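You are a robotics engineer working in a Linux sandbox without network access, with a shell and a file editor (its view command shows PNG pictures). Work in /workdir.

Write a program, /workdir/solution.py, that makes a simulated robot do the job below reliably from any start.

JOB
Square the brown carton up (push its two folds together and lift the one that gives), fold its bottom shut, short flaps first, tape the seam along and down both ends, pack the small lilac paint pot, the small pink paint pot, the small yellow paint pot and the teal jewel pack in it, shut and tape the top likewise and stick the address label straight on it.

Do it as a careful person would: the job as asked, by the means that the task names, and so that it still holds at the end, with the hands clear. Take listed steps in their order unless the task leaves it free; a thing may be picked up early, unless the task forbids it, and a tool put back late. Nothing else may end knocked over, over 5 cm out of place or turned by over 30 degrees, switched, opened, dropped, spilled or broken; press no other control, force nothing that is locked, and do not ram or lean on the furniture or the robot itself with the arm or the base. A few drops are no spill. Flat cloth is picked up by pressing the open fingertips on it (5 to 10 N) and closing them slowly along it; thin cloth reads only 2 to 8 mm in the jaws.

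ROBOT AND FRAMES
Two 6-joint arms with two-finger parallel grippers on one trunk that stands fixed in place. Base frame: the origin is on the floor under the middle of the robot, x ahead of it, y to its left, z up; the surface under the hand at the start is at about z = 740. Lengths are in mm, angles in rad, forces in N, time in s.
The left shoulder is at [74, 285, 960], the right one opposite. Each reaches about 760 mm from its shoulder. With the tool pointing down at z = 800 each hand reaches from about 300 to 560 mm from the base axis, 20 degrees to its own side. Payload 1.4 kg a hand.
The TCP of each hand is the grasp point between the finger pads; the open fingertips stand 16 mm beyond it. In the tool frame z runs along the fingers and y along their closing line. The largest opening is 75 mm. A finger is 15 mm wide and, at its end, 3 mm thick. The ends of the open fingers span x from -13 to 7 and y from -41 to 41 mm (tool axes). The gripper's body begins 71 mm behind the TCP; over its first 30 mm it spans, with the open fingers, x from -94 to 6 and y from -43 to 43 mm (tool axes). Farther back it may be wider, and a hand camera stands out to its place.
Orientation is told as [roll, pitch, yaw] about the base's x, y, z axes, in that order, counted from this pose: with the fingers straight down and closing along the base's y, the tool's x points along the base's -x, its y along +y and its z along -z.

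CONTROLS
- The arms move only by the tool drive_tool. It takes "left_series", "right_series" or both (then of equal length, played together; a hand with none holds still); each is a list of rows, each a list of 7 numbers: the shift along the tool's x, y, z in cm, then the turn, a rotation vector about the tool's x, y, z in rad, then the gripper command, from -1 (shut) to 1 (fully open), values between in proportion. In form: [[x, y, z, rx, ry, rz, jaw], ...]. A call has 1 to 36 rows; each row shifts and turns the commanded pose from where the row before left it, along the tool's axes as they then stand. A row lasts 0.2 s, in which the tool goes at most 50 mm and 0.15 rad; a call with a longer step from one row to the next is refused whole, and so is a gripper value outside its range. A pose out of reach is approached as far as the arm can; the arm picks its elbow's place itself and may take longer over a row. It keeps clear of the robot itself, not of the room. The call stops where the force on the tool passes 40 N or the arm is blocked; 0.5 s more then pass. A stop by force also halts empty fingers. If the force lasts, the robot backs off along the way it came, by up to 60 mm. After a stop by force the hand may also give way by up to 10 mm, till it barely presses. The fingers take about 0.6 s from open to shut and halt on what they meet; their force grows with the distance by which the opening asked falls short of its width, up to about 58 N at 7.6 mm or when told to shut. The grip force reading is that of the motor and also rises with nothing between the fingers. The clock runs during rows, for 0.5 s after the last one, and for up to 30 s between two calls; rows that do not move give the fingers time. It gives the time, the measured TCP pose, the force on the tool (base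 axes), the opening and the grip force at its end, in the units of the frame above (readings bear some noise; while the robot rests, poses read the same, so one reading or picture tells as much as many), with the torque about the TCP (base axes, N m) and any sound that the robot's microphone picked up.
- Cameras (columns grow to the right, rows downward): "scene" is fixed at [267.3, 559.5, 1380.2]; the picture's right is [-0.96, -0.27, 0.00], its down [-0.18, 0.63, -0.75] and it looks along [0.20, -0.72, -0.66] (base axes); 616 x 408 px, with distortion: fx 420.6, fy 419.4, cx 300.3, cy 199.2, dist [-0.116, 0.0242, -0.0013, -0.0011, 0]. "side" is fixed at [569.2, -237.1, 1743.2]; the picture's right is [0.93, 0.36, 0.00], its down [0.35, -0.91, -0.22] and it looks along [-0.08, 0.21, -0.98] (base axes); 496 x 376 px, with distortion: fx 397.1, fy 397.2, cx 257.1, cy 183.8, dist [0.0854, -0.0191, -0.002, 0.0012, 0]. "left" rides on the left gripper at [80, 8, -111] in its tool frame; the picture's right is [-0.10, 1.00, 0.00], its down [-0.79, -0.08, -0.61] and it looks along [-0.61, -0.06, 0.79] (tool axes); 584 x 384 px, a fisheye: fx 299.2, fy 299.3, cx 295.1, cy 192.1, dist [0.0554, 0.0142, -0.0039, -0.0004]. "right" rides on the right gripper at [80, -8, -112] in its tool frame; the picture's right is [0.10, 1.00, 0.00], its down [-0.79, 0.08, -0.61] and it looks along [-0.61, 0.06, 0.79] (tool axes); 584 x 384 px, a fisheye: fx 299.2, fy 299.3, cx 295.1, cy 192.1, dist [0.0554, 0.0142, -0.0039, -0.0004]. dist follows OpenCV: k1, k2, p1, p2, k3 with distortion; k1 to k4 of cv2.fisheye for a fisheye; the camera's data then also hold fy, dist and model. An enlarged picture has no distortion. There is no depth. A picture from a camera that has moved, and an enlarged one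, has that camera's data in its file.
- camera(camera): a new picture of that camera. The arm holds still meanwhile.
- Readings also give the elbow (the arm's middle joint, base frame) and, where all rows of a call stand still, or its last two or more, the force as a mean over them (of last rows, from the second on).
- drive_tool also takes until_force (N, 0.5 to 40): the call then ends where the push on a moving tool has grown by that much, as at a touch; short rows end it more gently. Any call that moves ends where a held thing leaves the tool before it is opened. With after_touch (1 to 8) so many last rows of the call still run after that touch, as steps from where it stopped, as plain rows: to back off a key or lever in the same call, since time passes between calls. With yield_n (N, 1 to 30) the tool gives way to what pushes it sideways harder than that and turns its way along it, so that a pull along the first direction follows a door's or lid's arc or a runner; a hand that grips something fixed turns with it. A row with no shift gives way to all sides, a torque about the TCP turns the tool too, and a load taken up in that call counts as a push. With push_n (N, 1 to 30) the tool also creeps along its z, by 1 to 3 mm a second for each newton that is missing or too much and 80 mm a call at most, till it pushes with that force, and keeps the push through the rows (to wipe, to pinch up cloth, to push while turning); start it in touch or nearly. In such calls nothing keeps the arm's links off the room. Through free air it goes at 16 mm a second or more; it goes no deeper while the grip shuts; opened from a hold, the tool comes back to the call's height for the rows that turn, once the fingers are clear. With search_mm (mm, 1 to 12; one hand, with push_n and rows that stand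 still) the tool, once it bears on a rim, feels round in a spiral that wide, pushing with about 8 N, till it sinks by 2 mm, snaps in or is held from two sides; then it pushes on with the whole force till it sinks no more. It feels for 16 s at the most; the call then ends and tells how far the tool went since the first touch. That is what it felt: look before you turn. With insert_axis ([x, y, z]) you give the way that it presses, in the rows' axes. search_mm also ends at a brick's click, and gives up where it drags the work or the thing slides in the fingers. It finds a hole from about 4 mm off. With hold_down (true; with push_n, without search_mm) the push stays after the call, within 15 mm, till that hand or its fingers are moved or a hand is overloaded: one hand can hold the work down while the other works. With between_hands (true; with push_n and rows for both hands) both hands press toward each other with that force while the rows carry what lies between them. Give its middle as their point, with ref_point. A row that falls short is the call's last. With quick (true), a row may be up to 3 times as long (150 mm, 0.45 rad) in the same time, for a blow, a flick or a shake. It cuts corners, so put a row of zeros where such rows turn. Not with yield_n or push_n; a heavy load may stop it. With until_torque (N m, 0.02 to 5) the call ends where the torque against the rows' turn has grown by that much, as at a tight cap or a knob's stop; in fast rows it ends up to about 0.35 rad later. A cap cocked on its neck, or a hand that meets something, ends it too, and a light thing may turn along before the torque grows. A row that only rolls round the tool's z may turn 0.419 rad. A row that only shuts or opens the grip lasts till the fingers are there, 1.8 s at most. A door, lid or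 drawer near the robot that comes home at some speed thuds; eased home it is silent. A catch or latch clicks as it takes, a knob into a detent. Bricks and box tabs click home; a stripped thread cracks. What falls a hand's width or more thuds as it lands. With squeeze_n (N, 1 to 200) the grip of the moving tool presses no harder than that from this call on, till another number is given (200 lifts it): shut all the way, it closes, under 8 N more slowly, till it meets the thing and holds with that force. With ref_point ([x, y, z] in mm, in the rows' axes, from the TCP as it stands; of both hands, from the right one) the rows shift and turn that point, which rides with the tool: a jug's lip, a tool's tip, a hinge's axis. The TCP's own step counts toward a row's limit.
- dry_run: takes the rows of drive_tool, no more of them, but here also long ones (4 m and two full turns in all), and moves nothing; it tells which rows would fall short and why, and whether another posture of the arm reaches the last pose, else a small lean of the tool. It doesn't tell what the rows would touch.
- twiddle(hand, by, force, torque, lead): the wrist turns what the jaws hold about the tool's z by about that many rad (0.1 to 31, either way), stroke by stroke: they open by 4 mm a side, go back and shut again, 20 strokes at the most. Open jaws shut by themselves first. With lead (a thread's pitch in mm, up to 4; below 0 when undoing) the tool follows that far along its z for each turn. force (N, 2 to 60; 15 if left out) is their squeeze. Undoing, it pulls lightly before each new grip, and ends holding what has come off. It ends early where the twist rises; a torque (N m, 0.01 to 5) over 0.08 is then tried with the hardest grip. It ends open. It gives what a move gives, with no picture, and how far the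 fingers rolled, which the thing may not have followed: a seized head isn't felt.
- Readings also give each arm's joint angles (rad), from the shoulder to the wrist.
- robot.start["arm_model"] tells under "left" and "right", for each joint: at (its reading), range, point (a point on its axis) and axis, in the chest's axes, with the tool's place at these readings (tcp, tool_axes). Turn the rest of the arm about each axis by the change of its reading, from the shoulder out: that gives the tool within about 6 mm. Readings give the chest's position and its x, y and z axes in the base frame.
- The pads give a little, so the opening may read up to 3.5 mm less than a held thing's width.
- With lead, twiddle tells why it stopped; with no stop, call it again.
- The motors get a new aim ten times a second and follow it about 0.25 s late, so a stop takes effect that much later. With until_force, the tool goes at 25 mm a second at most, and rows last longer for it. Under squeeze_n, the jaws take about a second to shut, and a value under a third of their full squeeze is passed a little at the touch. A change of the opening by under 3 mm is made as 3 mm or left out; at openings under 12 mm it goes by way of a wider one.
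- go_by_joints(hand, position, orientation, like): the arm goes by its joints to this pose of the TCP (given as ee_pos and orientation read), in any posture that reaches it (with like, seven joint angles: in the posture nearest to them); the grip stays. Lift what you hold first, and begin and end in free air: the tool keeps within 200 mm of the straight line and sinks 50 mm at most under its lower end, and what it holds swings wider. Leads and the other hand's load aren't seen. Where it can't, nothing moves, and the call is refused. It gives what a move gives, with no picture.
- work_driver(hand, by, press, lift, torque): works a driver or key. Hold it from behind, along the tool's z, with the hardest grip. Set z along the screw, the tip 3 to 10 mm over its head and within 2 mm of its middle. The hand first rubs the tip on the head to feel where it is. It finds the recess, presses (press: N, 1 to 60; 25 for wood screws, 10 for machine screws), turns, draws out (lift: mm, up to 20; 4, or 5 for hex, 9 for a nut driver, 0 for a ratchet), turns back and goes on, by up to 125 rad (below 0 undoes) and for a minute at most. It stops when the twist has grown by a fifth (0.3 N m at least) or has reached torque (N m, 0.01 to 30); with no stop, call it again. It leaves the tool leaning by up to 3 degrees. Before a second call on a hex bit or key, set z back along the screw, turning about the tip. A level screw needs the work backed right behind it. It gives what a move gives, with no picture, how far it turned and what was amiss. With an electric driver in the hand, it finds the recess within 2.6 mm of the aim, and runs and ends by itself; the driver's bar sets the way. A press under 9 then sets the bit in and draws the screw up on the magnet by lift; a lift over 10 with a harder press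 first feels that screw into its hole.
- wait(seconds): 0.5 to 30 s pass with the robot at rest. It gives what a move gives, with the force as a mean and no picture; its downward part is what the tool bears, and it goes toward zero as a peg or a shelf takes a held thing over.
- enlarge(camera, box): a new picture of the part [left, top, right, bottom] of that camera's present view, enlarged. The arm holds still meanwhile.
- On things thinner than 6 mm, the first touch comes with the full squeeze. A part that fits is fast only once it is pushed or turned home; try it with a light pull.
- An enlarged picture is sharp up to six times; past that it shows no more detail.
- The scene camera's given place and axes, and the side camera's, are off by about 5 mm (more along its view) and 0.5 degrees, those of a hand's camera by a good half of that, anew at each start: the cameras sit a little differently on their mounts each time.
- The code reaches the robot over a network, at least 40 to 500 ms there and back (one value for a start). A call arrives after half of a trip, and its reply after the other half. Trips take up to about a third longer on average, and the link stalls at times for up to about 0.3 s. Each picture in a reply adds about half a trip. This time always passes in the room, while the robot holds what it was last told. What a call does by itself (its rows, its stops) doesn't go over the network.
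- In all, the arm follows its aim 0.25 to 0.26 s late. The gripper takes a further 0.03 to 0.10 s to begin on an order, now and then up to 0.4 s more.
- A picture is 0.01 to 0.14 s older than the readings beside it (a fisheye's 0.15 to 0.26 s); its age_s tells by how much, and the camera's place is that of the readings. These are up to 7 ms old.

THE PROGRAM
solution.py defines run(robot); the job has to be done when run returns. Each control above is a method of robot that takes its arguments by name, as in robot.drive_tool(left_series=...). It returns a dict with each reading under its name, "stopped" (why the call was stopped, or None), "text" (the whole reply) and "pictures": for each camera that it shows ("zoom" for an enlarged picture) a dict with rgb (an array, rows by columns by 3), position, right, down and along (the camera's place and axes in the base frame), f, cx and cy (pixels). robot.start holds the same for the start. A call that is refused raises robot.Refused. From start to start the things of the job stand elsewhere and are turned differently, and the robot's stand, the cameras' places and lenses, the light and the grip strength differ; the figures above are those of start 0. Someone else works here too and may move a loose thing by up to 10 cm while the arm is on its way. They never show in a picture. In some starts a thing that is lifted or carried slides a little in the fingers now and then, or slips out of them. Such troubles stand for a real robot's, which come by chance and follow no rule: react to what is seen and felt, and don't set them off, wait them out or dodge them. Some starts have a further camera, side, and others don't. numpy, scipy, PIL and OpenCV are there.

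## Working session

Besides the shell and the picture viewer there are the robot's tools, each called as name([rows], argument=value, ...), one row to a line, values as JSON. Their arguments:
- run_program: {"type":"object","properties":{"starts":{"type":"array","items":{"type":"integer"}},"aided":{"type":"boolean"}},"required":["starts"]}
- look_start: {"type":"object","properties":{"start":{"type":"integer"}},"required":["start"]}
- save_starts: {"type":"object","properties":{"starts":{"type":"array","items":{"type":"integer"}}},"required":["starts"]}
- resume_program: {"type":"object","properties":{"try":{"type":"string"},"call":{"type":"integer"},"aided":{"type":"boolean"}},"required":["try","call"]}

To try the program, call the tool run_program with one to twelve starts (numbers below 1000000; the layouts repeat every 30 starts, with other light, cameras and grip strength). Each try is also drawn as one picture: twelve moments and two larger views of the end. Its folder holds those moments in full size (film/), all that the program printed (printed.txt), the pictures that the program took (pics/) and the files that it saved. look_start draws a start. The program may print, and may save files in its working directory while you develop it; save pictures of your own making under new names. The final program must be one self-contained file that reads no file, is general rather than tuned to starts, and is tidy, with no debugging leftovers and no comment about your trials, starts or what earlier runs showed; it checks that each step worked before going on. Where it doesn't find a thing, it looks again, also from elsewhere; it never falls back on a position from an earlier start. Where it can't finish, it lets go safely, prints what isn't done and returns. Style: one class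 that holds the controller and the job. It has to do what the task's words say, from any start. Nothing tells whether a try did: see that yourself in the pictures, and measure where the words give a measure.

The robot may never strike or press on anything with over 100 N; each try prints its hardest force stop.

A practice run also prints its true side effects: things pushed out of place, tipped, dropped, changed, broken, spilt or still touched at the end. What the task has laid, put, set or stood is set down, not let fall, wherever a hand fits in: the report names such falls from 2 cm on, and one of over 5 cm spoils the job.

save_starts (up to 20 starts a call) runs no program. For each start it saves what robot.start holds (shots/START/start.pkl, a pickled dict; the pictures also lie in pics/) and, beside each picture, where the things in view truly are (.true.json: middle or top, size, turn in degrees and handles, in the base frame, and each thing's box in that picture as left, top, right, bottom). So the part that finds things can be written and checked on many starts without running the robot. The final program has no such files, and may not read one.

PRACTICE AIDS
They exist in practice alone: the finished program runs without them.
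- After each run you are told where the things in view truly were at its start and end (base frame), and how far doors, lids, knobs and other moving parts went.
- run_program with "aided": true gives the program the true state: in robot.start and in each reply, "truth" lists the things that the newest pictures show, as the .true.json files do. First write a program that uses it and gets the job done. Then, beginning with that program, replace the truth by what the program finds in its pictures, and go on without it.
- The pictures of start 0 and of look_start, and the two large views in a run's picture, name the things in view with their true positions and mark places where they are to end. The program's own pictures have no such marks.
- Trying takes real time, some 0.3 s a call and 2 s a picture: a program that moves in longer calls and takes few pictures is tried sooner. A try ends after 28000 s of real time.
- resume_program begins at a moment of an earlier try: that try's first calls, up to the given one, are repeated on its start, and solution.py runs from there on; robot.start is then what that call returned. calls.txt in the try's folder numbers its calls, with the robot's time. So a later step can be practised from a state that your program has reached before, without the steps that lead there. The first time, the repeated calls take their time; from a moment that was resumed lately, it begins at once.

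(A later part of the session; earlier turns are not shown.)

```bash
cd /workdir && cat src/f_plan.py src/g_goods.py src/k_pack.py src/l_label.py
```

```text
    # ------------------------------------------------------------ planning
    # A recipe gives, for a hand and a style, some legs: lists of ways in the frame of the thing worked on.
    # A task holds a recipe and the styles to choose from for each hand that takes part.

    def styled(self, hand, place, recipe, styles, ignore, floor=-math.inf):
        """The legs of the first style that leaves a hand ample room, or else of the best, and that room."""
        best = None
        for style in styles:
            legs = [carried(place, leg) for leg in recipe(hand, *style)]
            value = self.ease(hand, sum(legs, []), ignore, floor)
            if value > floor:
                best, floor = legs, value
            if floor >= AMPLE:
                break
        return best, floor

    def rehearse(self, name, place, tasks, ignore=(), floor=-math.inf):
        """The least room that some tasks leave with the thing at that place, and the spheres that the arms pass."""
        least, passed = math.inf, [np.zeros((0, 4))]
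        for task in tasks:
            for h, (recipe, styles) in task.items():
                legs, value = self.styled(h, place, recipe, styles, (name, 'table', *HANDS, *ignore), floor)
                if legs is None:
                    return floor, None
                least = min(least, value)
                passed += [self.spheres(h, chain(h, self.solve(h, way)[0]), way) for way in sum(legs, [])]
        return least, np.vstack(passed)

    @staticmethod
    def on_the_way(name, start, end, sweep, count=5):
        """The blocks of a thing at some places between two; at the last it also sweeps so far ahead."""
        change = np.r_[(end.at - start.at)[:2], end.yaw - start.yaw, np.zeros(len(start.shape))]
        way = [blocks_of(name, nudged(start, change * share)) for share in np.linspace(0, 1, count)]
        return way[:-1] + [way[-1] + blocks_of(name, end._replace(at=end.at + sweep * heading(end.yaw))) * (sweep > 0)]

    def in_the_way(self, passed, blocks):
        """Those of the goods that stand in the way of some spheres and blocks, the nearest first."""
        names = [name for name in GOODS if name in self.things and
                 min(room(passed, self.things[name]).min(), room(shell(self.things[name]), blocks).min(initial=99)) < 10]
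        return sorted(names, key=lambda name: norm(self.middle(name) - BASE['right']))

    def choose_station(self, name, ideal, swings, tasks, feet, sweep, bonus, reach=150):
        """A place near the ideal one at which a thing stands firm and the tasks can be done, and the room left."""
        now = self.places[name]
        fixtures = [CHEST] + [b for other, blocks in self.things.items() if other not in (name, *GOODS) for b in blocks]
        steps = np.arange(-reach, reach + 1, 25)
        wishes = [(math.hypot(x, y, 3 * swing), now._replace(at=ideal.at + vec(x, y, 0), yaw=ideal.yaw + swing))
                  for x, y, swing in itertools.product(steps, steps, swings) if math.hypot(x, y) <= reach]
        wishes.append((math.hypot(norm(now.at - ideal.at), 3 * (now.yaw - ideal.yaw)) - bonus, now))
        best, least = None, 600
        for cost, place in sorted(wishes, key=lambda wish: wish[0]):
            floor = AMPLE - (least - cost) / 15
            value = min(AMPLE, self.inset(place.at + feet @ turn('z', place.yaw).T).min())
            if value > floor:
                way = self.on_the_way(name, now, place, sweep)
                first, *rest = (room(shell(blocks), fixtures) for blocks in way)
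                value = min(value, rest[-1].min() + 5, (np.min(rest, 0) - np.minimum(first, 5)).min() * 3 + AMPLE + 6)
            if value > floor:
                left, passed = self.rehearse(name, place, tasks, GOODS, floor)
                value = min(value, left)
            if value > floor:
                cost += 15 * (AMPLE - value) + 50 * len(self.in_the_way(passed, sum(way, [])))
                if cost < least:
                    best, least = (place, value), cost
        if best is None:
            raise Trouble(f'there is no room on the table to work on the {name}')
        return best

    def approach(self, name, task, ignore=()):
        """Take the hands to the start of a task and look again from there; returns each hand's legs."""
        for _ in range(4):
            place, plan = self.places[name], {}
            for h, (recipe, choice) in task.items():
                plan[h], value = self.styled(h, place, recipe, choice, (name, 'table', *HANDS, *ignore))
                if value < -15:
                    raise Trouble(f'the {h} hand cannot get at the {name}')
            for h in HANDS:
                if h not in task and self.cargo[h] is None:
                    self.stand_by(h)
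            self.travel(hold=4, **{h: legs[0][0] for h, legs in plan.items()})
            now = self.track(self.pictures_of(self.middle(name)), name)
            if now is None:
                now = self.inspect(name, [h for h in HANDS if self.cargo[h] is None])
                if norm(now.at - place.at) < 8 and abs(now.yaw - place.yaw) < 4:
                    self.travel(**{h: legs[0][0] for h, legs in plan.items()})
            self.note(name, now)
            if norm(now.at - place.at) < 8 and abs(now.yaw - place.yaw) < 4:
                return self.moved_along(plan, place, now)
        raise Trouble(f'the {name} does not stay put')

    @staticmethod
    def moved_along(plan, old, new):
        change = Place(new.at - turn('z', new.yaw - old.yaw) @ old.at, new.yaw - old.yaw)
        return {h: [carried(change, leg) for leg in legs] for h, legs in plan.items()}

    def stand_by(self, hand):
        if self.stride(self.goal[hand], PARK[hand], 20, .2) > 1:
            self.travel(**{hand: PARK[hand]._replace(jaw=OPEN)})

    def follow(self, plan, leg, hands=HANDS, **options):
        """Play one leg of a plan."""
        return self.move(**{h: legs[leg] for h, legs in plan.items() if h in hands}, **options)

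    # ------------------------------------------------------------ the goods

    @staticmethod
    def grasping(hand, name, azimuth, tilt, sideways=0):
        R = lean(azimuth, sideways, tilt)
        way = Way(UP * (757 if name == 'jewel pack' else 769), R, 64, STILL)
        above = shifted(way, UP * 55 - R[:, 2] * 15)
        return [above], [shifted(way, UP * 30)], [way], [shifted(way, UP * 22, jaw=0)]

    def grasps(self, name, place):
        """The styles in which to take a thing, the most upright first."""
        ahead = bearing(place.at - BASE['right']) - place.yaw
        if name == 'jewel pack':
            square = ahead - wrap(ahead, 180)
            styles = itertools.product([square + d for d in (0, 15, -15, 30, -30)] + [square + 180], range(0, 61, 8), (0, 12, -12))
            cost = lambda azimuth, tilt, sideways: tilt + 1.5 * abs(wrap(azimuth, 180)) + 1.5 * abs(sideways)
        else:
            styles = itertools.product([ahead + d for d in range(-75, 76, 15)], range(0, 65, 6), [0])
            cost = lambda azimuth, tilt, sideways: tilt + .15 * abs(azimuth - ahead)
        return [(name, *style) for style in sorted(styles, key=lambda style: cost(*style))]

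    def take(self, name, depth=0):
        """Pick up one of the goods; returns its axes in the hand's."""
        for _ in range(4):
            if name not in self.places:
                self.seek(name)
            self.stand_by('left')
            self.watch('right', self.middle(name), 230)
            place = self.locate(name, ['right'])
            task = {'right': (self.grasping, self.grasps(name, place))}
            if depth < 2:
                self.clear_for(name, task, depth + 1)
            plan = self.approach(name, task)
            self.follow(plan, 1, step=15)
            self.settle('right')
            self.follow(plan, 2, step=8)
            self.settle('right', tries=1)
            self.grip('right', 0, squeeze_n=14)
            place, (p, R) = self.places[name], self.pose('right')
            if 36 < self.width('right') < 52:
                if name == 'jewel pack':
                    place = place._replace(yaw=place.yaw + wrap(bearing(R[:, 1]) - 90 - place.yaw, 180))
                place = place._replace(at=place.at - R[:, 1] * (1, 1, 0) * ((self.middle(name) - p) @ R[:, 1]))
                self.hold = hold_of(name, place, (p, R))
                self.cargo['right'] = self.hold[1]
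                self.things.pop(name)
                self.follow(plan, 3, step=8, hold=2)
                if self.holds(name):
                    return R.T @ turn('z', place.yaw)
            else:
                self.grip('right', 64)
                self.follow(plan, 0, step=15)
        raise Trouble(f'the {name} does not come up')

    def holds(self, name):
        """Whether the right hand still has it; if not, it is taken to lie under the hand."""
        if self.width('right') > 30:
            return True
        self.cargo['right'] = None
        self.move(right=shifted(self.goal['right'], UP * 50, jaw=OPEN))
        self.note(name, self.places[name]._replace(at=self.goal['right'].p * (1, 1, 0)))
        return False

    def let_go(self, name, place):
        self.grip('right', 58)
        self.cargo['right'] = None
        self.note(name, place)

    def free_spots(self, name, passed, blocks, toward):
        """Places for one of the goods, out of the way of some spheres and blocks, the handiest first."""
        spots = MAP[::5, ::5].reshape(-1, 3)
        reach = norm((spots - BASE['right'])[:, :2])
        spots = spots[(self.inset(spots) > 42) & (reach > 200) & (reach < 620)]
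        probes = np.c_[spots + UP * 760, np.full(len(spots), 42 if name == 'jewel pack' else 24)]
        others = [CHEST] + [b for other, parts in self.things.items() if other != name for b in parts]
        gap = np.min([clearance(probes, b) for b in others + blocks], 0)
        low = passed[passed[:, 2] - passed[:, 3] < 800]
        if len(low):
            gap = np.minimum(gap, (spatial.distance.cdist(probes[:, :2], low[:, :2]) - low[:, 3]).min(1) - probes[:, 3])
        reach = norm((spots - BASE['right'])[:, :2])
        cost = (4 * np.maximum(55 - gap, 0) + 2 * np.maximum(reach - 440, 0) + 2 * np.maximum(290 - reach, 0)
                + 3 * np.maximum(270 - norm(spots - vec(*WORK, 0)), 0) + .2 * norm(spots - toward))
        return [spots[k] for k in np.argsort(cost) if gap[k] > 15][:60]

    def relocate(self, name, passed, blocks, depth=0):
        """Set one of the goods down elsewhere, within easy reach."""
        for _ in range(3):
            axes = self.take(name, depth)
            old, R, offset = self.places[name], self.pose('right')[1], self.hold[0]

            def setting(hand, spot, swing):
                G = turn('z', bearing(spot - BASE[hand]) - bearing(old.at - BASE[hand]) + swing) @ R
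                way = Way(spot + UP * TABLE - G @ offset, G, 0, STILL, np.zeros((0, 4)))
                return [shifted(way, UP * 55)], [shifted(way, UP * 14)], [shifted(way, UP * 1.5)], [shifted(way, UP * 50, jaw=58)]

            styles = itertools.product(self.free_spots(name, passed, blocks, old.at) + [old.at], (0, 30, -30, 60, -60))
            plan = {'right': self.styled('right', Place(STILL, 0), setting, styles, ('table', *HANDS))[0]}
            if self.convey(name, plan['right'][0][0]):
                self.follow(plan, 1, step=12)
                self.settle('right', tries=1)
                self.follow(plan, 2, step=5)
                p, R = self.pose('right')
                self.let_go(name, Place((p + R @ offset) * (1, 1, 0), bearing(R @ axes[:, 0])))
                return self.follow(plan, 3, step=15)
        raise Trouble(f'the {name} keeps slipping')

    def convey(self, name, way):
        """Carry what the right hand holds to a pose; False if it is lost on the way."""
        inward = unit((BASE['right'] - self.goal['right'].p) * (1, 1, 0))
        lifts = [shifted(self.goal['right'], UP * 35 + inward * back) for back in (0, 15, 30, -15)]
        self.move(right=max(lifts, key=lambda lift: min(5, self.ease('right', [lift], ['table']))), step=12)
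        for via in self.route('right', way):
            for _ in range(3):
                if not self.holds(name):
                    return False
                if not self.move(right=via, step=30, by_joints=True):
                    break
        return self.holds(name)

    def make_room(self, passed, blocks, depth=0, spare=None):
        for name in self.in_the_way(passed, blocks):
            if name != spare:
                self.relocate(name, passed, blocks, depth)

    def clear_for(self, name, task, depth=0):
        if self.rehearse(name, self.places[name], [task])[0] < 3:
            self.make_room(self.rehearse(name, self.places[name], [task], GOODS)[1], [], depth, spare=name)

    def position(self, name, mover, ideal, swings, tasks, feet, sweep=0):
        """Clear a place at which some tasks can be done, and have the mover bring a thing there."""
        for bonus in (70, 110, 160, 250):
            station = self.choose_station(name, ideal, swings, tasks, feet, sweep, bonus)[0]
            self.make_room(self.rehearse(name, station, tasks, GOODS)[1],
                           sum(self.on_the_way(name, self.places[name], station, sweep, 9), []))
            if station is self.places[name]:
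                return
            mover(station)

    # ------------------------------------------------------------ turning over and packing

    @staticmethod
    def flipping(hand, R):
        """Pinched near its near end, the carton swings down, is set on its far edge and rolls on onto its taped bottom."""
        out = vec(0, SIDE[hand], 0)

        def pinch(x, z, spin=0, gap=0, force=5.5):
            return touch(vec(x, 0, z) + out * (78.5 + gap), turn('y', spin) @ R, -out, -force * out)

        arc = [(-15 + 220 * s, TABLE + 220 * c, 10) for c, s, _ in map(heading, (10, 20, 30, 38))]
        return ([pinch(-85, 838, 0, 35, 0)], [pinch(-85, 826, 0, 12, 0)], [pinch(-85, 826)],
                [pinch(-70, 880, -5), pinch(-40, 935, -15), pinch(-15, 972, -25), pinch(-15, 972, 10)],
                [pinch(*point) for point in (*arc, (125, 880, 10), (125, 838, 10))], [pinch(125, 838, 10, 0, 0), pinch(125, 845, 10, 40, 0)])

    def turning(self):
        return {h: (self.flipping, [(R,) for R in self.pinches(vec(0, SIDE[h], 0), bearing(vec(*WORK, 0) - BASE[h]) - 25)])
                for h in HANDS}

    def flip(self):
        for _ in range(3):
            self.set_up(25, range(-24, 25, 6), [self.turning()], sweep=50)
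            plan, place = self.approach('carton', self.turning()), self.places['carton']
            self.follow(plan, 1, step=12)
            self.settle(*HANDS)
            self.follow(plan, 2, step=4, hold=2)
            self.follow(plan, 3, step=7, swing=.05, hold=3)
            if norm(self.pose('left')[0] - self.pose('right')[0]) < norm(self.goal['left'].p - self.goal['right'].p) - 18:
                self.move(**{h: shifted(self.goal[h], 40 * SIDE[h] * heading(place.yaw + 90), force=STILL) for h in HANDS})
                self.inspect('carton')
                continue
            self.follow(plan, 4, step=6, swing=.05, hold=3)
            self.follow(plan, 5, step=10)
            self.note('carton', Place(place.at + 38 * heading(place.yaw), place.yaw, (RIM['top'], 90, 0, 0, 0, 0)))
            now = self.inspect('carton')
            if (now.at - place.at) @ heading(place.yaw) < 125:
                return
            self.note('carton', now._replace(shape=place.shape))
        raise Trouble('the carton does not turn over')

    @staticmethod
    def lowering(hand, name, hold, R):
        """The hand leans inside the carton so that what it holds comes down in its quarter of the floor."""
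        foot, cargo = hold
        way = Way(vec(*SLOTS[name], FLOOR + 3 - ((cargo[:, :3] - foot) @ R[2]).min()) - R @ foot, R, 0, STILL, cargo)
        over = Way(way.p * (.5, .3, 0) + UP * 968, turn('y', -18) @ R if R[0, 2] < .15 else R, 0, STILL, cargo)
        ajar = way._replace(jaw=56, cargo=cargo[:0])
        halfway = shifted(way, 85 * UP - way.p * (0, .3, 0))
        return ([over], [halfway, shifted(way, 45 * UP)], [way],
                [shifted(ajar, 40 * UP), *(w._replace(jaw=56, cargo=ajar.cargo) for w in (halfway, over))])

    def packing(self, name, hold):
        """The task of setting one of the goods in the carton; its styles are sorted by the room that they leave."""
        walls_ = [block(STILL, turn('z', angle), (half, -115, TABLE), (half + 4, 115, RIM['top'] + FLAP))
                  for angle, half in ((0, 110), (180, 110), (90, 75), (-90, 75))]
        foot, cargo = hold
        upright, rated = unit(cargo[:, :3].mean(0) - foot), []
        for azimuth, sideways, tilt in itertools.product((0, -10, 10), (12, 17, 22), range(-12, 25, 3)):
            R = lean(azimuth, sideways * np.sign(SLOTS[name][1]), tilt)
            way = self.lowering('right', name, hold, R)[2][0]
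            spheres = gripper(56)
            gap = room(np.c_[way.p + spheres[:, :3] @ R.T, spheres[:, 3]], walls_).min()
            slant = math.degrees(math.acos((R @ upright)[2]))
            rated.append((min(gap, 10) - max(slant - 20, 0) / 2 - abs(azimuth) / (3 if name == 'jewel pack' else 10), R))
        rated.sort(key=lambda pair: -pair[0])
        return {'right': (self.lowering, [(name, hold, R) for value, R in rated[:16] if value > rated[0][0] - 5])}

    def put_in(self, name):
        for _ in range(4):
            if name not in self.places:
                self.seek(name)
            upright = [style for style in self.grasps(name, self.places[name]) if style[2] <= 24]
            if self.rehearse(name, self.places[name], [{'right': (self.grasping, upright)}], GOODS)[0] < 5:
                self.relocate(name, np.zeros((0, 4)), [])
            self.take(name)
            task = self.packing(name, self.hold)
            first = self.styled('right', self.places['carton'], *task['right'], ('carton', 'table', *HANDS))[0][0][0]
            if not self.convey(name, first):
                continue
            plan = self.approach('carton', task)
            if not self.holds(name):
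                continue
            self.follow(plan, 1, step=12)
            self.settle('right')
            self.follow(plan, 2, step=6)
            self.settle('right', tries=1)
            self.grip('right', 56)
            self.cargo['right'] = None
            self.follow(plan, 3, step=14, hold=4)
            carton = self.places['carton']
            self.places[name] = Place(carton.at + turn('z', carton.yaw) @ vec(*SLOTS[name], FLOOR - TABLE), carton.yaw)
            self.packed[name] = fit([self.look('right')], KINDS[name].model, self.forget(name), (8, 10), 16)
            return
        raise Trouble(f'the {name} does not get into the carton')

    def pack(self):
        tasks = [self.packing(name, hold_of(name, Place(STILL, 0), self.grasping('right', name, 0, 12)[2][0])) for name in GOODS]
        for k, name in enumerate(GOODS):
            self.set_up(50, range(-30, 31, 10), tasks[k:], (380, -40), overhang=35)
            self.put_in(name)

    # ------------------------------------------------------------ the label

    @staticmethod
    def peeling(hand, azimuth, tilt):
        """The fingers, one over the other, take the end that stands off the feeder and draw the label up."""
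        def tips(x, z, jaw):
            return tip_at(vec(x - 41, 0, 815 + z), aim(azimuth, tilt, -90), jaw=jaw)

        return ([tips(-45, 15, 30)], [tips(-26, 0, 30)], [tips(0, 0, 30)],
                [tips(x, z, 0) for x, z in ((3, 20), (8, 45), (14, 75), (14, 125))])

    def sticking(self, hand, azimuth, tilt):
        """The label's free end touches the top first; a left fingertip wipes it down toward the right fingers."""
        def held(x, z, jaw=0):
            return tip_at(vec(x, -32, RIM['top'] + 1.7 + z), aim(azimuth, tilt, -90), jaw=jaw)

        def wiper(x, z=0, force=0):
            return tip_at(vec(x, -32, RIM['top'] + 3.7 + z), aim(azimuth, tilt), -force * UP)

        if hand == 'left':
            return [wiper(40, 150)], [wiper(40, 40), wiper(40, 8), wiper(40, 0, 6), wiper(10, 0, 6)]
        return ([held(-10, 125)], [held(-10, 72), held(-22, 52), held(-33, 28), held(-40, 6)],
                [held(-40, 12, 14)] * 4 + [held(-75, 16, 14), held(-120, 50, 14)])

    def labelling(self, azimuth=0):
        return {'left': (self.sticking, [(swing, tilt) for swing in (-90, -115, -135, -70) for tilt in (65, 50, 35)]),
                'right': (self.sticking, [(azimuth, 55)])}

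    def peel(self):
        """Take the label off its feeder; returns the hand's azimuth, counted from the label's length."""
        task = {'right': (self.peeling, [(azimuth, tilt) for azimuth in (0, -12, 12, -24, 24) for tilt in (65, 55, 75)])}
        self.clear_for('label', task)
        for _ in range(3):
            plan, place = self.approach('label', task), self.places['label']
            self.follow(plan, 1, step=8)
            self.settle('right')
            self.follow(plan, 2, step=6)
            self.settle('right')
            self.grip('right', 0, squeeze_n=200)
            azimuth = wrap(bearing(self.pose('right')[1][:, 2]) - place.yaw)
            self.follow(plan, 3, step=5, hold=4)
            if fit([self.look(name) for name in self.fixed], KINDS['label'].model, place, (1, 1)).match < .3:
                self.cargo['right'] = np.vstack([beads(4, (x, 0, 16), (x, y, z)) for x in (-38, 38) for y, z in ((0, 115), (-80, 75))])
                return azimuth
        raise Trouble('the label does not come off its feeder')

    def stick_label(self):
        self.set_up(25, range(-24, 25, 6), [self.labelling()])
        task = self.labelling(self.peel())
        plan = self.approach('carton', {'right': task['right']})
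        self.settle('right')
        self.follow(plan, 1, ['right'], step=5, hold=1)
        self.cargo['right'] = None
        plan['left'] = self.styled('left', self.places['carton'], *task['left'], ['carton'])[0]
        self.travel(left=plan['left'][0][0])
        self.follow(plan, 1, ['left'], step=7, hold=1)
        self.follow(plan, 2, ['right'], step=5)
        wiped = shifted(self.goal['left'], -55 * heading(self.places['carton'].yaw))
        self.move(left=wiped, step=6, hold=2)
        self.move(left=[shifted(wiped, lift * UP, force=STILL) for lift in (0, 60)], step=12)
        carton = self.inspect('carton')
        wanted = Place(carton.at + turn('z', carton.yaw) @ vec(0, -32, RIM['top'] + 2 - 815.5), carton.yaw)
        stuck = fit(self.pictures_of(self.middle('carton')), KINDS['label'].model, wanted, (12, 6))
        if stuck.match < .3 or abs(stuck.yaw - carton.yaw) > 10:
            raise Trouble('the label does not lie straight on the carton')
```

```bash
cd /workdir && cat src/e_find.py src/i_fold.py; cat x/e2.py; cat dev/id.sh; cat dev/ideal.py
```

```text
    # ------------------------------------------------------------ keeping track of things

    def inset(self, points):
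        """How far points lie inside the table's near and side edges."""
        own = (points - self.table.at) @ turn('z', self.table.yaw)
        return np.minimum(own[..., 0], np.minimum(own[..., 1], self.table.shape[0] - own[..., 1]))

    def note(self, name, place):
        self.places[name], self.things[name] = place, blocks_of(name, place)
        return place

    def forget(self, name):
        self.things.pop(name, None)
        return self.places.pop(name)

    def search(self, views, name, allowed=True):
        """Find a thing anywhere on the table."""
        kind = KINDS[name]
        for guess in scout(views, kind.marks, kind.yaws, (self.inset(MAP) > 10) & allowed):
            if guess.match > .05:
                place = fit(views, kind.model, guess._replace(shape=(2,) * (name == 'blank')), (5, *kind.spread))
                if place.match > {'card': .15, 'label': .2}.get(name, .45) and place.doubt[:2].max() < 3:
                    return place
        return None

    def map_table(self, shots):
        """Find the table and everything on it, and level the calibration by them."""
        shots, found = [self.tinted(shot) for shot in shots], {}
        small = ('tape gun', 'label', *GOODS)
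        for names, reaches in ((small[:1], (20, 14, 10, 7, 5, 4)), (small, (8, 6, 4, 3, 3)), ((*small, 'blank', 'card'), ())):
            views = [self.place(shot) for shot in shots]
            self.table = table_frame(views)
            found.update((name, place) for name in names if name not in found
                         for place in [self.search(views, name)] if place)
            self.level(shots, found, reaches)
        for name, place in found.items():
            self.note(name, fit(views, KINDS[name].model, place, (2, *KINDS[name].spread)))
        corner, axes, width = self.table.at, turn('z', self.table.yaw), self.table.shape[0]
        self.things['room'] = [block(corner, axes, (-900, -500, 0), (1500, 2, 2000))]
        beside = ((MAP - corner) @ axes)[(votes(views, 'teal', TABLE + 20) > .3) & (self.inset(MAP) < 0)]
        beside = beside[(beside[:, 0] > 0) & (beside[:, 1] > width)]
        if len(beside) > 100:
            low, high = np.percentile(beside, (1, 99), 0)
            self.things['room'].append(block(corner, axes, (*low[:2] - 10, 0), (*high[:2] + 10, TABLE + 45)))
        for h in HANDS:
            self.goal[h] = Way(*self.pose(h), *self.goal[h][2:])

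    def pictures_of(self, point):
        """Views from the fixed cameras, and from the hand cameras that face a point."""
        names = list(self.fixed)
        for h in HANDS:
            (p, R), (offset, axes) = self.pose(h), self.mount[h]
            if unit(point - p - R @ offset) @ R @ axes[:, 2] > .55:
                names.append(h)
        return [self.look(name) for name in names]

    def watch(self, hand, point, distance, aside=0):
        """Take a hand to where its camera has a clear view of a point."""
        offset, axes = self.mount[hand]
        ahead, ways = bearing(point - BASE[hand]) + aside, []
        for share, tilt, swing in itertools.product((1, .8, 1.25, 1.6), (25, 10, 40, 55, 0), (0, 20, -20, 40, -40)):
            R = aim(ahead - SIDE[hand] * swing, tilt)
            ways.append(Way(point - R @ (axes @ unit((0, -.3, 1)) * distance * share + offset), R, OPEN, STILL))
            if self.ease(hand, ways[-1:], floor=25) > 25:
                return self.travel(hold=4, **{hand: ways[-1]})
        return self.travel(hold=4, **{hand: PARK[hand]})

    def middle(self, name):
        blocks = self.things[name]
        return np.mean([b.centre for b in blocks], 0)

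    def track(self, views, name):
        """A thing's place in some views: where it was last, or else near there. None if it is not made out."""
        kind, last = KINDS[name], self.places[name]

        def sure(place):
            return place and place.match > (.3 if name == 'label' else .5) and place.doubt[:2].max() < 1.5

        place = fit(views, kind.model, last, (6, *kind.spread))
        if name == 'blank' and place.match < .75:
            starts = [last._replace(shape=(opening,)) for opening in (2, 12, 25, 40, 55, 70, 85)]
            last = place = max((fit(views, kind.model, start, (14, 6, 6)) for start in starts), key=lambda p: p.match)
        if not sure(place) and name in ('blank', 'carton'):
            lump = [('brown', TABLE + 12 + (self.middle(name)[2] - TABLE) * .8, np.vstack([ring(35), ring(75)]))]
            peak = next(scout(views, lump, [0], (self.inset(MAP) > 0) & (norm(MAP - last.at) < 280))).at - self.middle(name)
            starts = [nudged(last, np.r_[xy, yaw, np.zeros(len(last.shape))]) for yaw in (0, -20, 20, -40, 40)
                      for xy in np.vstack([(0, 0), peak[:2], peak[:2] + ring(45, count=6)])]
            stiff = np.r_[30, 15, np.minimum(kind.spread[1:], 2)]
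            place = max((fit(views, kind.model, start, stiff) for start in starts), key=lambda p: p.match)
            place = fit(views, kind.model, place, (6, *kind.spread))
        elif not sure(place):
            place = self.search(views, name, norm(MAP - last.at) < 260)
        return place if sure(place) else None

    def locate(self, name, hands=HANDS):
        """Measure a thing's place anew; where that fails, some hands go to look from elsewhere."""
        for aside in (0, 35, -35, None):
            place = self.track(self.pictures_of(self.middle(name)), name)
            if place:
                return self.note(name, place)
            if aside is not None:
                for h in hands:
                    self.watch(h, self.middle(name), 400, aside)
        raise Trouble(f'the {name} is not to be seen')

    def inspect(self, name, hands=HANDS):
        """Step back and measure a thing's place."""
        for h in hands:
            self.watch(h, self.middle(name), 400)
        return self.locate(name, hands)

    def seek(self, name):
        """Look all over the right half of the table for a thing that has not been seen."""
        for x, y in ((200, 150), (400, 150), (120, 330), (300, 380), (150, 750), (400, 750)):
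            point = self.table.at + turn('z', self.table.yaw) @ vec(x, y, TABLE)
            self.watch('right' if y < 500 else 'left', point, 330)
            place = self.search(self.pictures_of(point), name)
            if place:
                return self.note(name, place)
        raise Trouble(f'the {name} is nowhere to be seen')

    # ------------------------------------------------------------ moving the carton and folding its flaps

    @staticmethod
    def pinches(out, ahead):
        """Tool axes for a fingertip on a wall that faces out, the handiest first."""
        styles = itertools.product(range(-60, 61, 20), (0, 25, -25, 45, -45, 55, -55, 65, -65), range(-15, 76, 15))
        styles = sorted(styles, key=lambda style: abs(style[0]) + abs(style[1]) + abs(style[2] - 30))
        return [R for swing, sideways, tilt in styles for R in [lean(ahead + swing, sideways, tilt)] if beside(R, out)]

    def sliding(self, hand, end, out, R):
        now = self.places['carton']
        way = touch(out * (113.5, 78.5, 0) + UP * min(now.shape[0] - 28, 840), R, -out, -4.5 * out)
        ways, away = towed(way, now, end, .4 + .2 * len(self.packed)), turn('z', end.yaw - now.yaw) @ out
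        return ([shifted(way, 45 * out + 15 * UP, force=STILL)], [shifted(way, 12 * out, force=STILL)], [way], ways,
                [shifted(ways[-1], gap * away, force=STILL) for gap in (0, 40)])

    def stage(self, station):
        """How far toward a place the carton can be slid with one pinch, and the task of doing so."""
        now, best, least = self.places['carton'], None, -15
        for share in vec(1, .8, .65, .5, .35, .2) * min(1, 52 / abs(station.yaw - now.yaw + 1e-6)):
            end = now._replace(at=now.at + (station.at - now.at) * share, yaw=now.yaw + (station.yaw - now.yaw) * share)
            yaw = (now.yaw + end.yaw) / 2
            for wall in sorted((0, 90, 180), key=lambda wall: abs(wall + yaw - 90))[:2]:
                task = {h: (self.sliding, [(end, out, R) for R in self.pinches(out, bearing((now.at + end.at) / 2 - BASE[h]) - yaw)])
                        for h in HANDS for out in [SIDE[h] * heading(wall)]}
                value = self.rehearse('carton', now, [task], GOODS, least + 3)[0]
                if value > least + 3:
                    best, least = (share, end, task), value
                if least > 6:
                    return best
        if best is None:
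            raise Trouble('the hands cannot get at the carton')
        return best

    def bring(self, station):
        """Pinch the carton between a fingertip of each hand and slide it to its place, in stages if need be."""
        for _ in range(5):
            share, end, task = self.stage(station)
            self.clear_for('carton', task)
            plan = self.approach('carton', task)
            self.follow(plan, 1, step=15)
            self.settle(*HANDS, tries=1)
            self.follow(plan, 2, step=4, hold=2)
            self.follow(plan, 3, step=9, swing=.05, hold=2)
            self.follow(plan, 4, step=12)
            self.note('carton', end)
            self.locate('carton')
            if share == 1:
                return

    def set_up(self, yaw, swings, tasks, at=WORK, overhang=15, sweep=0):
        """Have the carton stand where some tasks can be done."""
        feet = np.c_[lattice((overhang - 114, 114 - overhang), (overhang - 79, 79 - overhang)), np.zeros(4)]
        self.position('carton', self.bring, Place(vec(*at, 0), yaw), swings, tasks, feet, sweep)

    def expect(self, short, long):
        place = self.places['carton']
        self.note('carton', place._replace(shape=(*place.shape[:2], long, short, long, short)))

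    def tucking(self, hand, swing):
        """A fingertip takes a short flap over and on down, so that it springs back no higher than level."""
        side, rim = SIDE[hand], self.places['carton'].shape[0]

        def push(angle, force=0, gap=0):
            out, on = hinged(vec(-side, 0, 0), angle)
            R = aim(90 + 90 * side + swing, np.interp(angle, (90, 120, 150), (50, 32, 15)))
            return touch(vec(111.8 * side, 0, rim - 4) + 60 * out - (2 + gap) * on, R, on, force * on)

        return ([shifted(push(0, gap=40), 15 * UP)], [push(0, gap=10)],
                [push(a, min(5, 2 + a / 8)) for a in (0, 20, 45, 70, 90, 105, 120, 135, 150)],
                [push(a) for a in (135, 120, 105, 90, 60)] + [shifted(push(0, gap=25), 30 * UP)])

    def fold_shorts(self):
        task = {h: (self.tucking, [(-swing * SIDE[h],) for swing in (0, -5, -10)]) for h in HANDS}
        self.set_up(90, (0, -5, 5, -10, 10, 15), [task])
        for _ in range(3):
            plan = self.approach('carton', task)
            self.follow(plan, 1, step=15)
            self.settle(*HANDS, tries=1)
            self.follow(plan, 2, step=8, hold=10)
            behind = max((self.goal[h].p - self.pose(h)[0]) @ unit(plan[h][2][-1].force) for h in HANDS)
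            self.follow(plan, 3, step=14)
            self.expect(90, 0)
            self.locate('carton')
            if behind < 8:
                return
        raise Trouble('the short flaps do not go down')

    def edging(self, hand, azimuth, tilt):
        """Level fingers bear on a long flap's edge and draw it over."""
        side, rim = SIDE[hand], self.places['carton'].shape[0]

        def edge(angle):
            out, on = hinged(vec(0, -side, 0), angle)
            R = aim(azimuth, np.interp(angle, (0, 50, 90), (tilt, min(tilt, 86), 78)))
            point = vec(15 * side, 77 * side, rim) + FLAP * out - on * 1.7 * min(angle / 30, 1)
            return Way(point - R @ vec(7, 0, 3), R, 0, on * 7.5 * min(1, angle / 8) - out * np.interp(angle, (0, 20, 70), (11, 9, 0)))

        first, last = edge(0), edge(90)
        return ([shifted(first, 48 * UP, force=STILL)], [shifted(first, 9 * UP, force=STILL)], [first],
                [edge(a) for a in (8, 16, 26, 38, 50, 62, 76, 90)],
                [shifted(last, shift, force=STILL) for shift in (20 * UP, 75 * UP, vec(0, 70 * side, 95))])

    def fold_longs(self, later, sweep):
        """Crease both long flaps shut together; they spring back about half way. False if they jam."""
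        task = {h: (self.edging, [(azimuth, tilt) for tilt in (92, 86) for azimuth in azimuths])
                for h, azimuths in zip(HANDS, ((-90, -78, -102, -66), (66, 59, 53)))}
        self.set_up(25, range(-12, 25, 6), [task, *later], sweep=sweep)
        for _ in range(2):
            plan = self.approach('carton', task)
            self.follow(plan, 1, step=15, hold=1)
            self.settle(*HANDS)
            self.follow(plan, 2, hold=1)
            self.follow(plan, 3, step=6, hold=10)
            self.follow(plan, 4, step=14)
            self.expect(90, 47)
            views, place = self.pictures_of(self.middle('carton')), self.places['carton']
            starts = [place._replace(shape=(*place.shape[:2], right, 90, left, 90)) for right in (47, 5) for left in (47, 5)]
            self.note('carton', max((fit(views, standing_carton, start, (6, *KINDS['carton'].spread)) for start in starts),
                                    key=lambda place: place.match))
            if min(self.inspect('carton').shape[2::2]) > 30:
                return True
        return False

def run(robot):
    s=started(robot); spying(s); carry_on(s,'erect')
#!/bin/bash
cd /workdir/v; export OMP_NUM_THREADS=1 OPENBLAS_NUM_THREADS=1
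python3 ../dev/ideal.py "$@" > ideal.txt; python3 -c "
import sys,re
for l in open('ideal.txt'):
    l=re.sub(r'erect.*?h_gun','..',l,count=1); print(re.sub(r' cpu\d+| +(?= )','',l)[:700].rstrip())"
"""python3 ../dev/ideal.py [layouts] [-v] : the whole job with an ideal robot; reports reach and clearance problems"""
from see1 import *
import see1, io
def _fit(views,model,place,spread,reach=None):
    f=sys._getframe(1).f_code.co_name
    return place._replace(match=0 if f=='peel' else 1-.01*(len(place.shape)==6 and (place.shape[2]==5)+(place.shape[4]==5))-(len(place.shape)==2 and place.shape[0]!=0)*.1)
import S as SS
SS.fit=_fit
class Ideal(Dev):
    verbose=None; t=0
    def call(s,control,**k):
        s.t+=k.get('seconds',.3); s.reply=dict(s.reply,t=s.t); return s.reply
    def pose(s,h): return s.goal[h][:2]
    def width(s,h): return s.goal[h].jaw or (21.8 if h=='left' else 43)
    def look(s,n): return make_view(n,s.robot.start['pictures'][n])
    def track(s,v,name): return s.places[name]._replace(doubt=None)
    def settle(s,*h,**k): s.t+=1.2
    def save(s,name=''): pass
    def play(s,plans,**k):
        st=[f.name for f in traceback.extract_stack() if f.filename.endswith('S.py') and f.name not in('move','g','_follow','follow','swing_to','attempt')]
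        leg=[f.frame.f_locals['leg'] for f in __import__('inspect').stack(0) if f.function=='_follow']
        free='travel' in st or 'convey' in st; worst={}
        for steps in zip(*plans.values()):
            for h,(c,w,b) in zip(plans,steps): s.command[h],s.goal[h],s.bias[h]=c,w,b
            for h,(c,w,b) in zip(plans,steps):
                q,m=s.solve(h,w); names=['table','chest','shoulder','arm']+[n for n,bs in s.things.items() for _ in bs]; g=s.gaps(h,q,Way(),() if free else ('table',))
                qc=inverse(h,*c)[0]; cb=body(chain(h,qc),w.jaw); o=HANDS[h=='left']; ob=body(chain(o,inverse(o,*s.command[o])[0]),s.goal[o].jaw)
                for n,v in list(zip(names,g))+[('margin',100*m+2),('cmdchest',clearance(cb,CHEST).min()+8),('cmdarm',(spatial.distance.cdist(cb[:,:3],ob[:,:3])-cb[:,3:]-ob[:,3]).min())]:
                    if v<0 and (free or n not in (s.working,'blank','carton') and not(n=='table' and s.cargo[h] is not None)) and v<worst.get((h,n),0): worst[h,n]=v
        worst={k:v for k,v in worst.items() if v<(-8 if k[1]=='blank' else -3) or k[1] in('margin','cmdarm','cmdchest')}
        if worst: s.out.append(f' !{[n for n in st if n not in ("travel","approach","position")][-1]}{leg or ""} '+' '.join(f'{h[0]}:{n}{v:.0f}' for (h,n),v in worst.items()))
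        s.t+=.2*len(next(iter(plans.values())))+.8; s.heard+='rip snap'; s.reply=dict(s.reply,t=s.t)
    def approach(s,name,*a,**k): s.working=name; return super().approach(name,*a,**k)
    def choose_station(s,name,*a,**k):
        t=time.process_time(); r=Packer.choose_station(s,name,*a,**k); f=[x.name for x in traceback.extract_stack() if x.name not in('g','position','set_up','choose_station')][-1]
        if r[0] is not s.places[name] or r[1]<8 or time.process_time()-t>4: s.out.append(f'{f[-5:]}{brief(r[0])}{r[1]:.0f}'+('' if r[0] is not s.places[name] else ' stay')+(f' cpu{time.process_time()-t:.0f}' if time.process_time()-t>4 else ''))
        return r
    def stage(s,st):
        r=Packer.stage(s,st); s.out.append('%.1f'%r[0]) if r[0]<1 else 0; return r
    def roller_lag(s): return STILL
    def feel_gun(s): s.hold_gun(vec(-199,33.7,759.5),turn('y',-2.5)@aim(180,0))
    def relocate(s,name,*a): s.out.append('reloc '+name.split()[0]); return super().relocate(name,*a)
STEPS=[('erect',),('close_bottom',),('flip',),('pack',),('close_top',),('stick_label',),('return_gun',)]
def setup(n):
    s,_=mapped(n,Ideal); s.out=[]; s.working=None; s.packed={}; s.heard=''; s.gun_grip=HANDLE,aim(180,0); s.gun_home=s.places['tape gun']
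    s.things['room'][0]=block(s.table.at,turn('z',s.table.yaw),(-900,-500,0),(1500,2,2000))
    for h in HANDS: s.goal[h]=PARK[h]._replace(jaw=OPEN,force=STILL); s.command[h]=PARK[h][:2]
    s.close_bottom=lambda:s.close(s.turning(),50); s.close_top=lambda:s.close(s.labelling())
    return s
def job(n):
    s=setup(n); t0=time.process_time()
    for step in STEPS:
        try: getattr(s,step[0])(*step[1:])
        except Exception as e:
            s.out.append(f'FAILED {step[0]} {e!r} '+str([(f.name,f.lineno) for f in traceback.extract_tb(e.__traceback__) if f.name!='g'][-4:])); break
    return f'== {n}: sim {s.t:.0f} cpu {time.process_time()-t0:.0f}: '+'; '.join(k for k,_ in itertools.groupby(s.out)).replace(';   !','\n   !')
if __name__=='__main__':
    ns=[int(a) for a in sys.argv[1:] if a.isdigit()] or LAYS
    for r in pmap(job,ns): print(r)
```

```bash
cd /workdir && cat src/j_tape.py; cat x/e3.py; cat dev/lg.sh
```

```text
    # ------------------------------------------------------------ the tape gun
    # It lies with its handle toward the robot, but tapes only when held with the hand turned half round.
    # So it is first swung round on the table, to a rest where the hand can take it either way.

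    @staticmethod
    def gripping(hand, azimuth, tilt):
        way = Way(HANDLE + vec(min(tilt, 0) * 1.5, 0, 0), aim(azimuth, tilt), 55, STILL)
        return [shifted(way, 75 * UP)], [shifted(way, 35 * UP)], [way]

    def hold_gun(self, p, R):
        """Note the left hand's pose in the frame of the gun that it holds."""
        self.gun_grip = p, R
        self.load['left'] = 4.3, (vec(-127, 33, 765) - p) @ R
        self.contact['left'] = (ROLLER - p) @ R
        self.cargo['left'] = gun_cargo(p, R)

    def holds_gun(self):
        """Whether the left hand still has it; if not, the hand makes way and the gun is looked for."""
        if 18 < self.width('left') < 27:
            return True
        self.drop_gun(self.gun_under_hand())
        self.inspect('tape gun', ['left'])
        return False

    def gun_under_hand(self):
        (p, R), (grip, axes) = self.pose('left'), self.gun_grip
        yaw = bearing(R @ axes[0])
        return Place((p - turn('z', yaw) @ grip) * (1, 1, 0), yaw)

    def drop_gun(self, place):
        self.load['left'], self.cargo['left'], self.contact['left'] = None, None, 10 * UP
        self.gun_grip = HANDLE, aim(180, 0)
        self.move(left=Way(force=STILL), hold=1)
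        self.grip('left', 55)
        self.note('tape gun', place)
        self.move(left=shifted(self.goal['left'], 75 * UP), step=15)

    def grasp_gun(self, recipe, styles):
        """Take the gun by its handle and lift it a little; False if it does not come."""
        plan = self.approach('tape gun', {'left': (recipe, styles)})
        self.follow(plan, 1, step=15)
        self.settle('left')
        self.follow(plan, 2, step=6)
        self.settle('left', tries=1)
        self.grip('left', 0, squeeze_n=200)
        place, (p, R) = self.forget('tape gun'), self.pose('left')
        G, planned = turn('z', place.yaw), plan['left'][2][0]
        self.hold_gun(((p - place.at) @ G) * (1, 0, 1) + HANDLE * (0, 1, 0), G.T @ planned.R)
        if 18 < self.width('left') < 27:
            self.move(left=shifted(self.goal['left'], 22 * UP), step=6, hold=2)
        return self.holds_gun()

    def lay_gun(self, place):
        way = carried(place, [Way(*self.gun_grip, 0, STILL)])[0]
        if norm(self.goal['left'].p - way.p) > 30:
            self.travel(left=shifted(way, 60 * UP))
        if self.holds_gun():
            self.move(left=[shifted(way, 22 * UP), shifted(way, 4 * UP)], step=8)
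            self.settle('left', tries=1)
            self.goal['left'] = way
            self.drop_gun(place)

    def swing_gun(self, station):
        def carrying(hand, *style):
            legs = self.gripping(hand, *style)
            return (*legs, towed(legs[2][0], self.places['tape gun'], station))

        start = self.places['tape gun']
        if self.grasp_gun(carrying, [(0, tilt) for tilt in GUN_TILTS]):
            way = Way(self.gun_grip[0] + 22 * UP, self.gun_grip[1], 0, STILL)
            ways = carried(start, towed(way, start, station))
            for part in (ways[1:3], ways[3:]):
                self.move(left=part, step=14, swing=.07)
                if not self.holds_gun():
                    return
            self.lay_gun(station)
            self.locate('tape gun', ['left'])

    def fetch_gun(self):
        """Take the gun with the hand turned half round."""
        either = [{'left': (self.gripping, styles)} for styles in ([(180, 0)], [(0, tilt) for tilt in GUN_TILTS])]
        feet = vec([(-230, 33, 0), (-105, 90, 0), (-105, 20, 0), (-45, 20, 0)])
        yaw = 70 + self.table.yaw / 3
        ideal = Place(vec(310, 290 + self.table.yaw, 0) - turn('z', yaw) @ HANDLE * (1, 1, 0), yaw)
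        for _ in range(4):
            self.position('tape gun', self.swing_gun, ideal, range(-24, 17, 8), either, feet)
            self.gun_rest = self.places['tape gun']
            if self.grasp_gun(self.gripping, [(180, 0)]):
                return
        raise Trouble('the tape gun does not come up')

    def return_gun(self):
        """Put the gun back as it lay at first."""
        for _ in range(4):
            now = self.inspect('tape gun', ['left'])
            if norm(now.at - self.gun_home.at) < 20 and abs(now.yaw - self.gun_home.yaw) < 8:
                return
            self.swing_gun(self.gun_home)
        raise Trouble('the tape gun is not back in its place')

    def feel_gun(self):
        """Measure how the gun sits in the hand."""
        (p, R), (grip, axes) = self.pose('left'), self.gun_grip
        views = [view._replace(at=grip + axes @ R.T @ (view.at - p), R=axes @ R.T @ view.R)
                 for view in map(self.look, ('left', *self.fixed))]
        place = max((fit(views, held_gun, Place(STILL, 0, (pitch, 0)), (3, .5, 3, 3), 8) for pitch in (0, -8, 8, 16, 24)),
                    key=lambda place: place.match)
        if place.match > .3:
            swung = turn('z', place.yaw) @ turn('y', place.shape[0])
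            origin = place.at + turn('z', place.yaw) @ (HANDLE + place.shape[1] * UP) - swung @ HANDLE
            self.hold_gun((grip - origin) @ swung, swung.T @ axes)

    # ------------------------------------------------------------ taping

    def rolling(self, hand):
        """The gun's roller goes up the near wall, along the seam and down the far wall, where the blade cuts."""
        top, (grip, axes) = self.places['carton'].shape[0] + 1.7, self.gun_grip
        cargo = gun_cargo(grip, axes)

        def roller(x, z, tilt, ahead=0, down=0):
            G = turn('y', tilt) @ vec([0, -1, 0], [0, 0, 1], [-1, 0, 0])
            return Way(vec(x, 0, top + z) + G @ (grip - ROLLER), G @ axes, 0, vec(ahead, 0, -down), cargo)

        return ([roller(-160, 75, 0)], [roller(-150, 21, 0), roller(-140, -57, 0)], [roller(-126, -57, 0, 4)],
                [roller(-126, -24, 0, 4)], [roller(-126, -5, 0, 1.5), roller(-125, 14, 3, .5), roller(-106, 16, 8, .5)],
                [roller(-100, 12, 10, .5, 4), roller(-70, 12, 10, .5, 10), roller(-50, 12, 10, .5, 12)],
                [roller(92, 12, 10, .5, 12)],
                [roller(102, 12, 55, .5, 4), roller(118, 12, 55, .5, 1.5), roller(134, 4, 55), roller(134, -20, 56)],
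                [roller(125, -24, 56, -2), roller(125, -75, 58, -3.5)],
                [roller(x, -75, tilt, -3.5) for x, tilt in ((125, 45), (127, 35), (132, 25))],
                [roller(137, -72, 30), roller(160, -55, 35), roller(150, 41, 25)])

    def barring(self, hand, azimuth):
        """The shut right fingers lie across both long flaps: first ahead of the roller, then behind it."""
        top = self.places['carton'].shape[0] + 1.7

        def bar(x, angle, force=0, lift=0, back=0):
            R = aim(azimuth, np.interp(angle, (45, 90), (78, 86)))
            across = (90 - FLAP * math.sin(deg(angle))) / math.sin(deg(azimuth)) - back
            point = vec(x, 0, top + FLAP * math.cos(deg(angle)) + lift) + across * heading(azimuth)
            return Way(point - R @ vec(7, 0, 16), R, 0, -force * UP)

        def leave(x):
            return [bar(x, 90), bar(x, 90, lift=20), bar(x, 90, lift=45, back=90)]

        return ([bar(48, 45, lift=55)], [bar(48, 45, lift=18)], [bar(48, a, np.interp(a, (45, 90), (3, 18))) for a in (45, 58, 68, 78, 90)],
                leave(48), [bar(-45, 90, lift=45, back=90), bar(-45, 90, lift=22), bar(-45, 90, 15)], leave(-45))

    def taping(self):
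        return {'left': (self.rolling, [()]), 'right': (self.barring, [(73,), (68,), (64,), (81,)])}

    def roller_lag(self):
        """By how much the roller falls short of its goal, in the carton's axes."""
        (p, R), goal = self.pose('left'), self.goal['left']
        return (goal.p - p + (goal.R - R) @ self.contact['left']) @ turn('z', self.places['carton'].yaw)

    def start_tape(self, legs):
        """Press the tape's end on the near wall and roll it up over the edge; False if it does not take."""
        for press in (1, 1.5, 2):
            self.move(left=legs[1][press > 1:], step=18)
            self.settle('left')
            self.heard = ''
            for way, hold in zip(legs[2] + legs[3], (4, 1)):
                self.move(left=way._replace(force=way.force * (press, press, 1)), step=5, hold=hold)
            if 'rip' in self.heard:
                break
            self.move(left=shifted(legs[1][1], 27 * UP))
        else:
            return False
        self.round_edge(legs[4], 1)
        return True

    def round_edge(self, ways, sense):
        """Take the roller up (1) or down (-1) round an edge of the carton, and see that it gets there."""
        self.move(left=ways, step=6, hold=2)
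        for _ in range(6):
            if self.roller_lag()[2] * sense < 7:
                return
            push = sense * UP - min(sense, 0) * .7 * heading(self.places['carton'].yaw)
            self.move(left=Way(force=self.goal['left'].force + .8 * push), hold=2)
        raise Trouble('the roller does not get round the edge')

    def tape_seam(self):
        """One run of the gun; False if the tape did not take on the near wall."""
        self.travel(hold=4, left=carried(self.places['carton'], self.rolling('left')[0])[0])
        if not self.holds_gun():
            return False
        self.feel_gun()
        plan, place = self.approach('carton', self.taping()), self.places['carton']
        gun, bar = (functools.partial(self.follow, hands=[h]) for h in HANDS)
        bar(plan, 1, step=15)
        self.settle('right', tries=1)
        bar(plan, 2, step=7, hold=4)
        self.note('carton', place._replace(shape=(place.shape[0], 90, 90, 90, 90, 90)))
        now = self.track(self.pictures_of(self.middle('carton')), 'carton')
        if now:
            plan = self.moved_along(plan, place, self.note('carton', now))
        if not self.start_tape(plan['left']):
            gun(plan, 0)
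            bar(plan, 3, step=15)
            self.expect(90, 47)
            return False
        gun(plan, 5, step=5)
        bar(plan, 3, step=15)
        gun(plan, 6, step=8)
        bar(plan, 4, step=12, hold=1)
        self.round_edge(plan['left'][7], -1)
        gun(plan, 8, step=5, hold=1)
        for press in (1, 1.4, 2):
            self.move(left=[way._replace(force=way.force * press) for way in plan['left'][9]], step=5, hold=2)
            if 'snap' in self.heard:
                break
        else:
            raise Trouble('the tape is not cut')
        gun(plan, 10, step=10)
        bar(plan, 5, step=15)
        return True

    def tape(self):
        for _ in range(4):
            if self.cargo['left'] is None:
                self.set_up(25, range(-12, 25, 6), [self.taping()])
                self.fetch_gun()
            if self.tape_seam():
                self.stand_by('right')
                self.lay_gun(self.gun_rest)
                if min(self.inspect('carton').shape[2::2]) > 75:
                    return
                raise Trouble('the taped flaps have come up again')
        raise Trouble('the tape does not take')

    def close(self, later, sweep=0):
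        """Fold and tape the end that is up, at a place that also suits the task that follows."""
        for _ in range(2):
            self.fold_shorts()
            if self.fold_longs([self.taping(), later], sweep):
                return self.tape()
        raise Trouble('the long flaps do not fold')

def run(robot):
    s=again(robot); rolling_log(s); s.zooming='scene'
    if carry_on(s,'tape1','tape1'):
        zoom(s,'scene',s.middle('carton'),80); s.zooming=0; spying(s); carry_on(s,'flip','pack')
#!/bin/bash
# lg.sh run_start [from-line-regex] [width] : compact log
sed -n "/${2:-saved mapped}/,\$p" /workdir/runs/$1/log.txt | grep -v "^  File\|^    *[~^]\+$" | sed 's/\. / /g; s/\.\]/]/g; s/\[ */[/g; s/  */ /g; s/\.0\b//g' | cut -c1-${3:-130}
```

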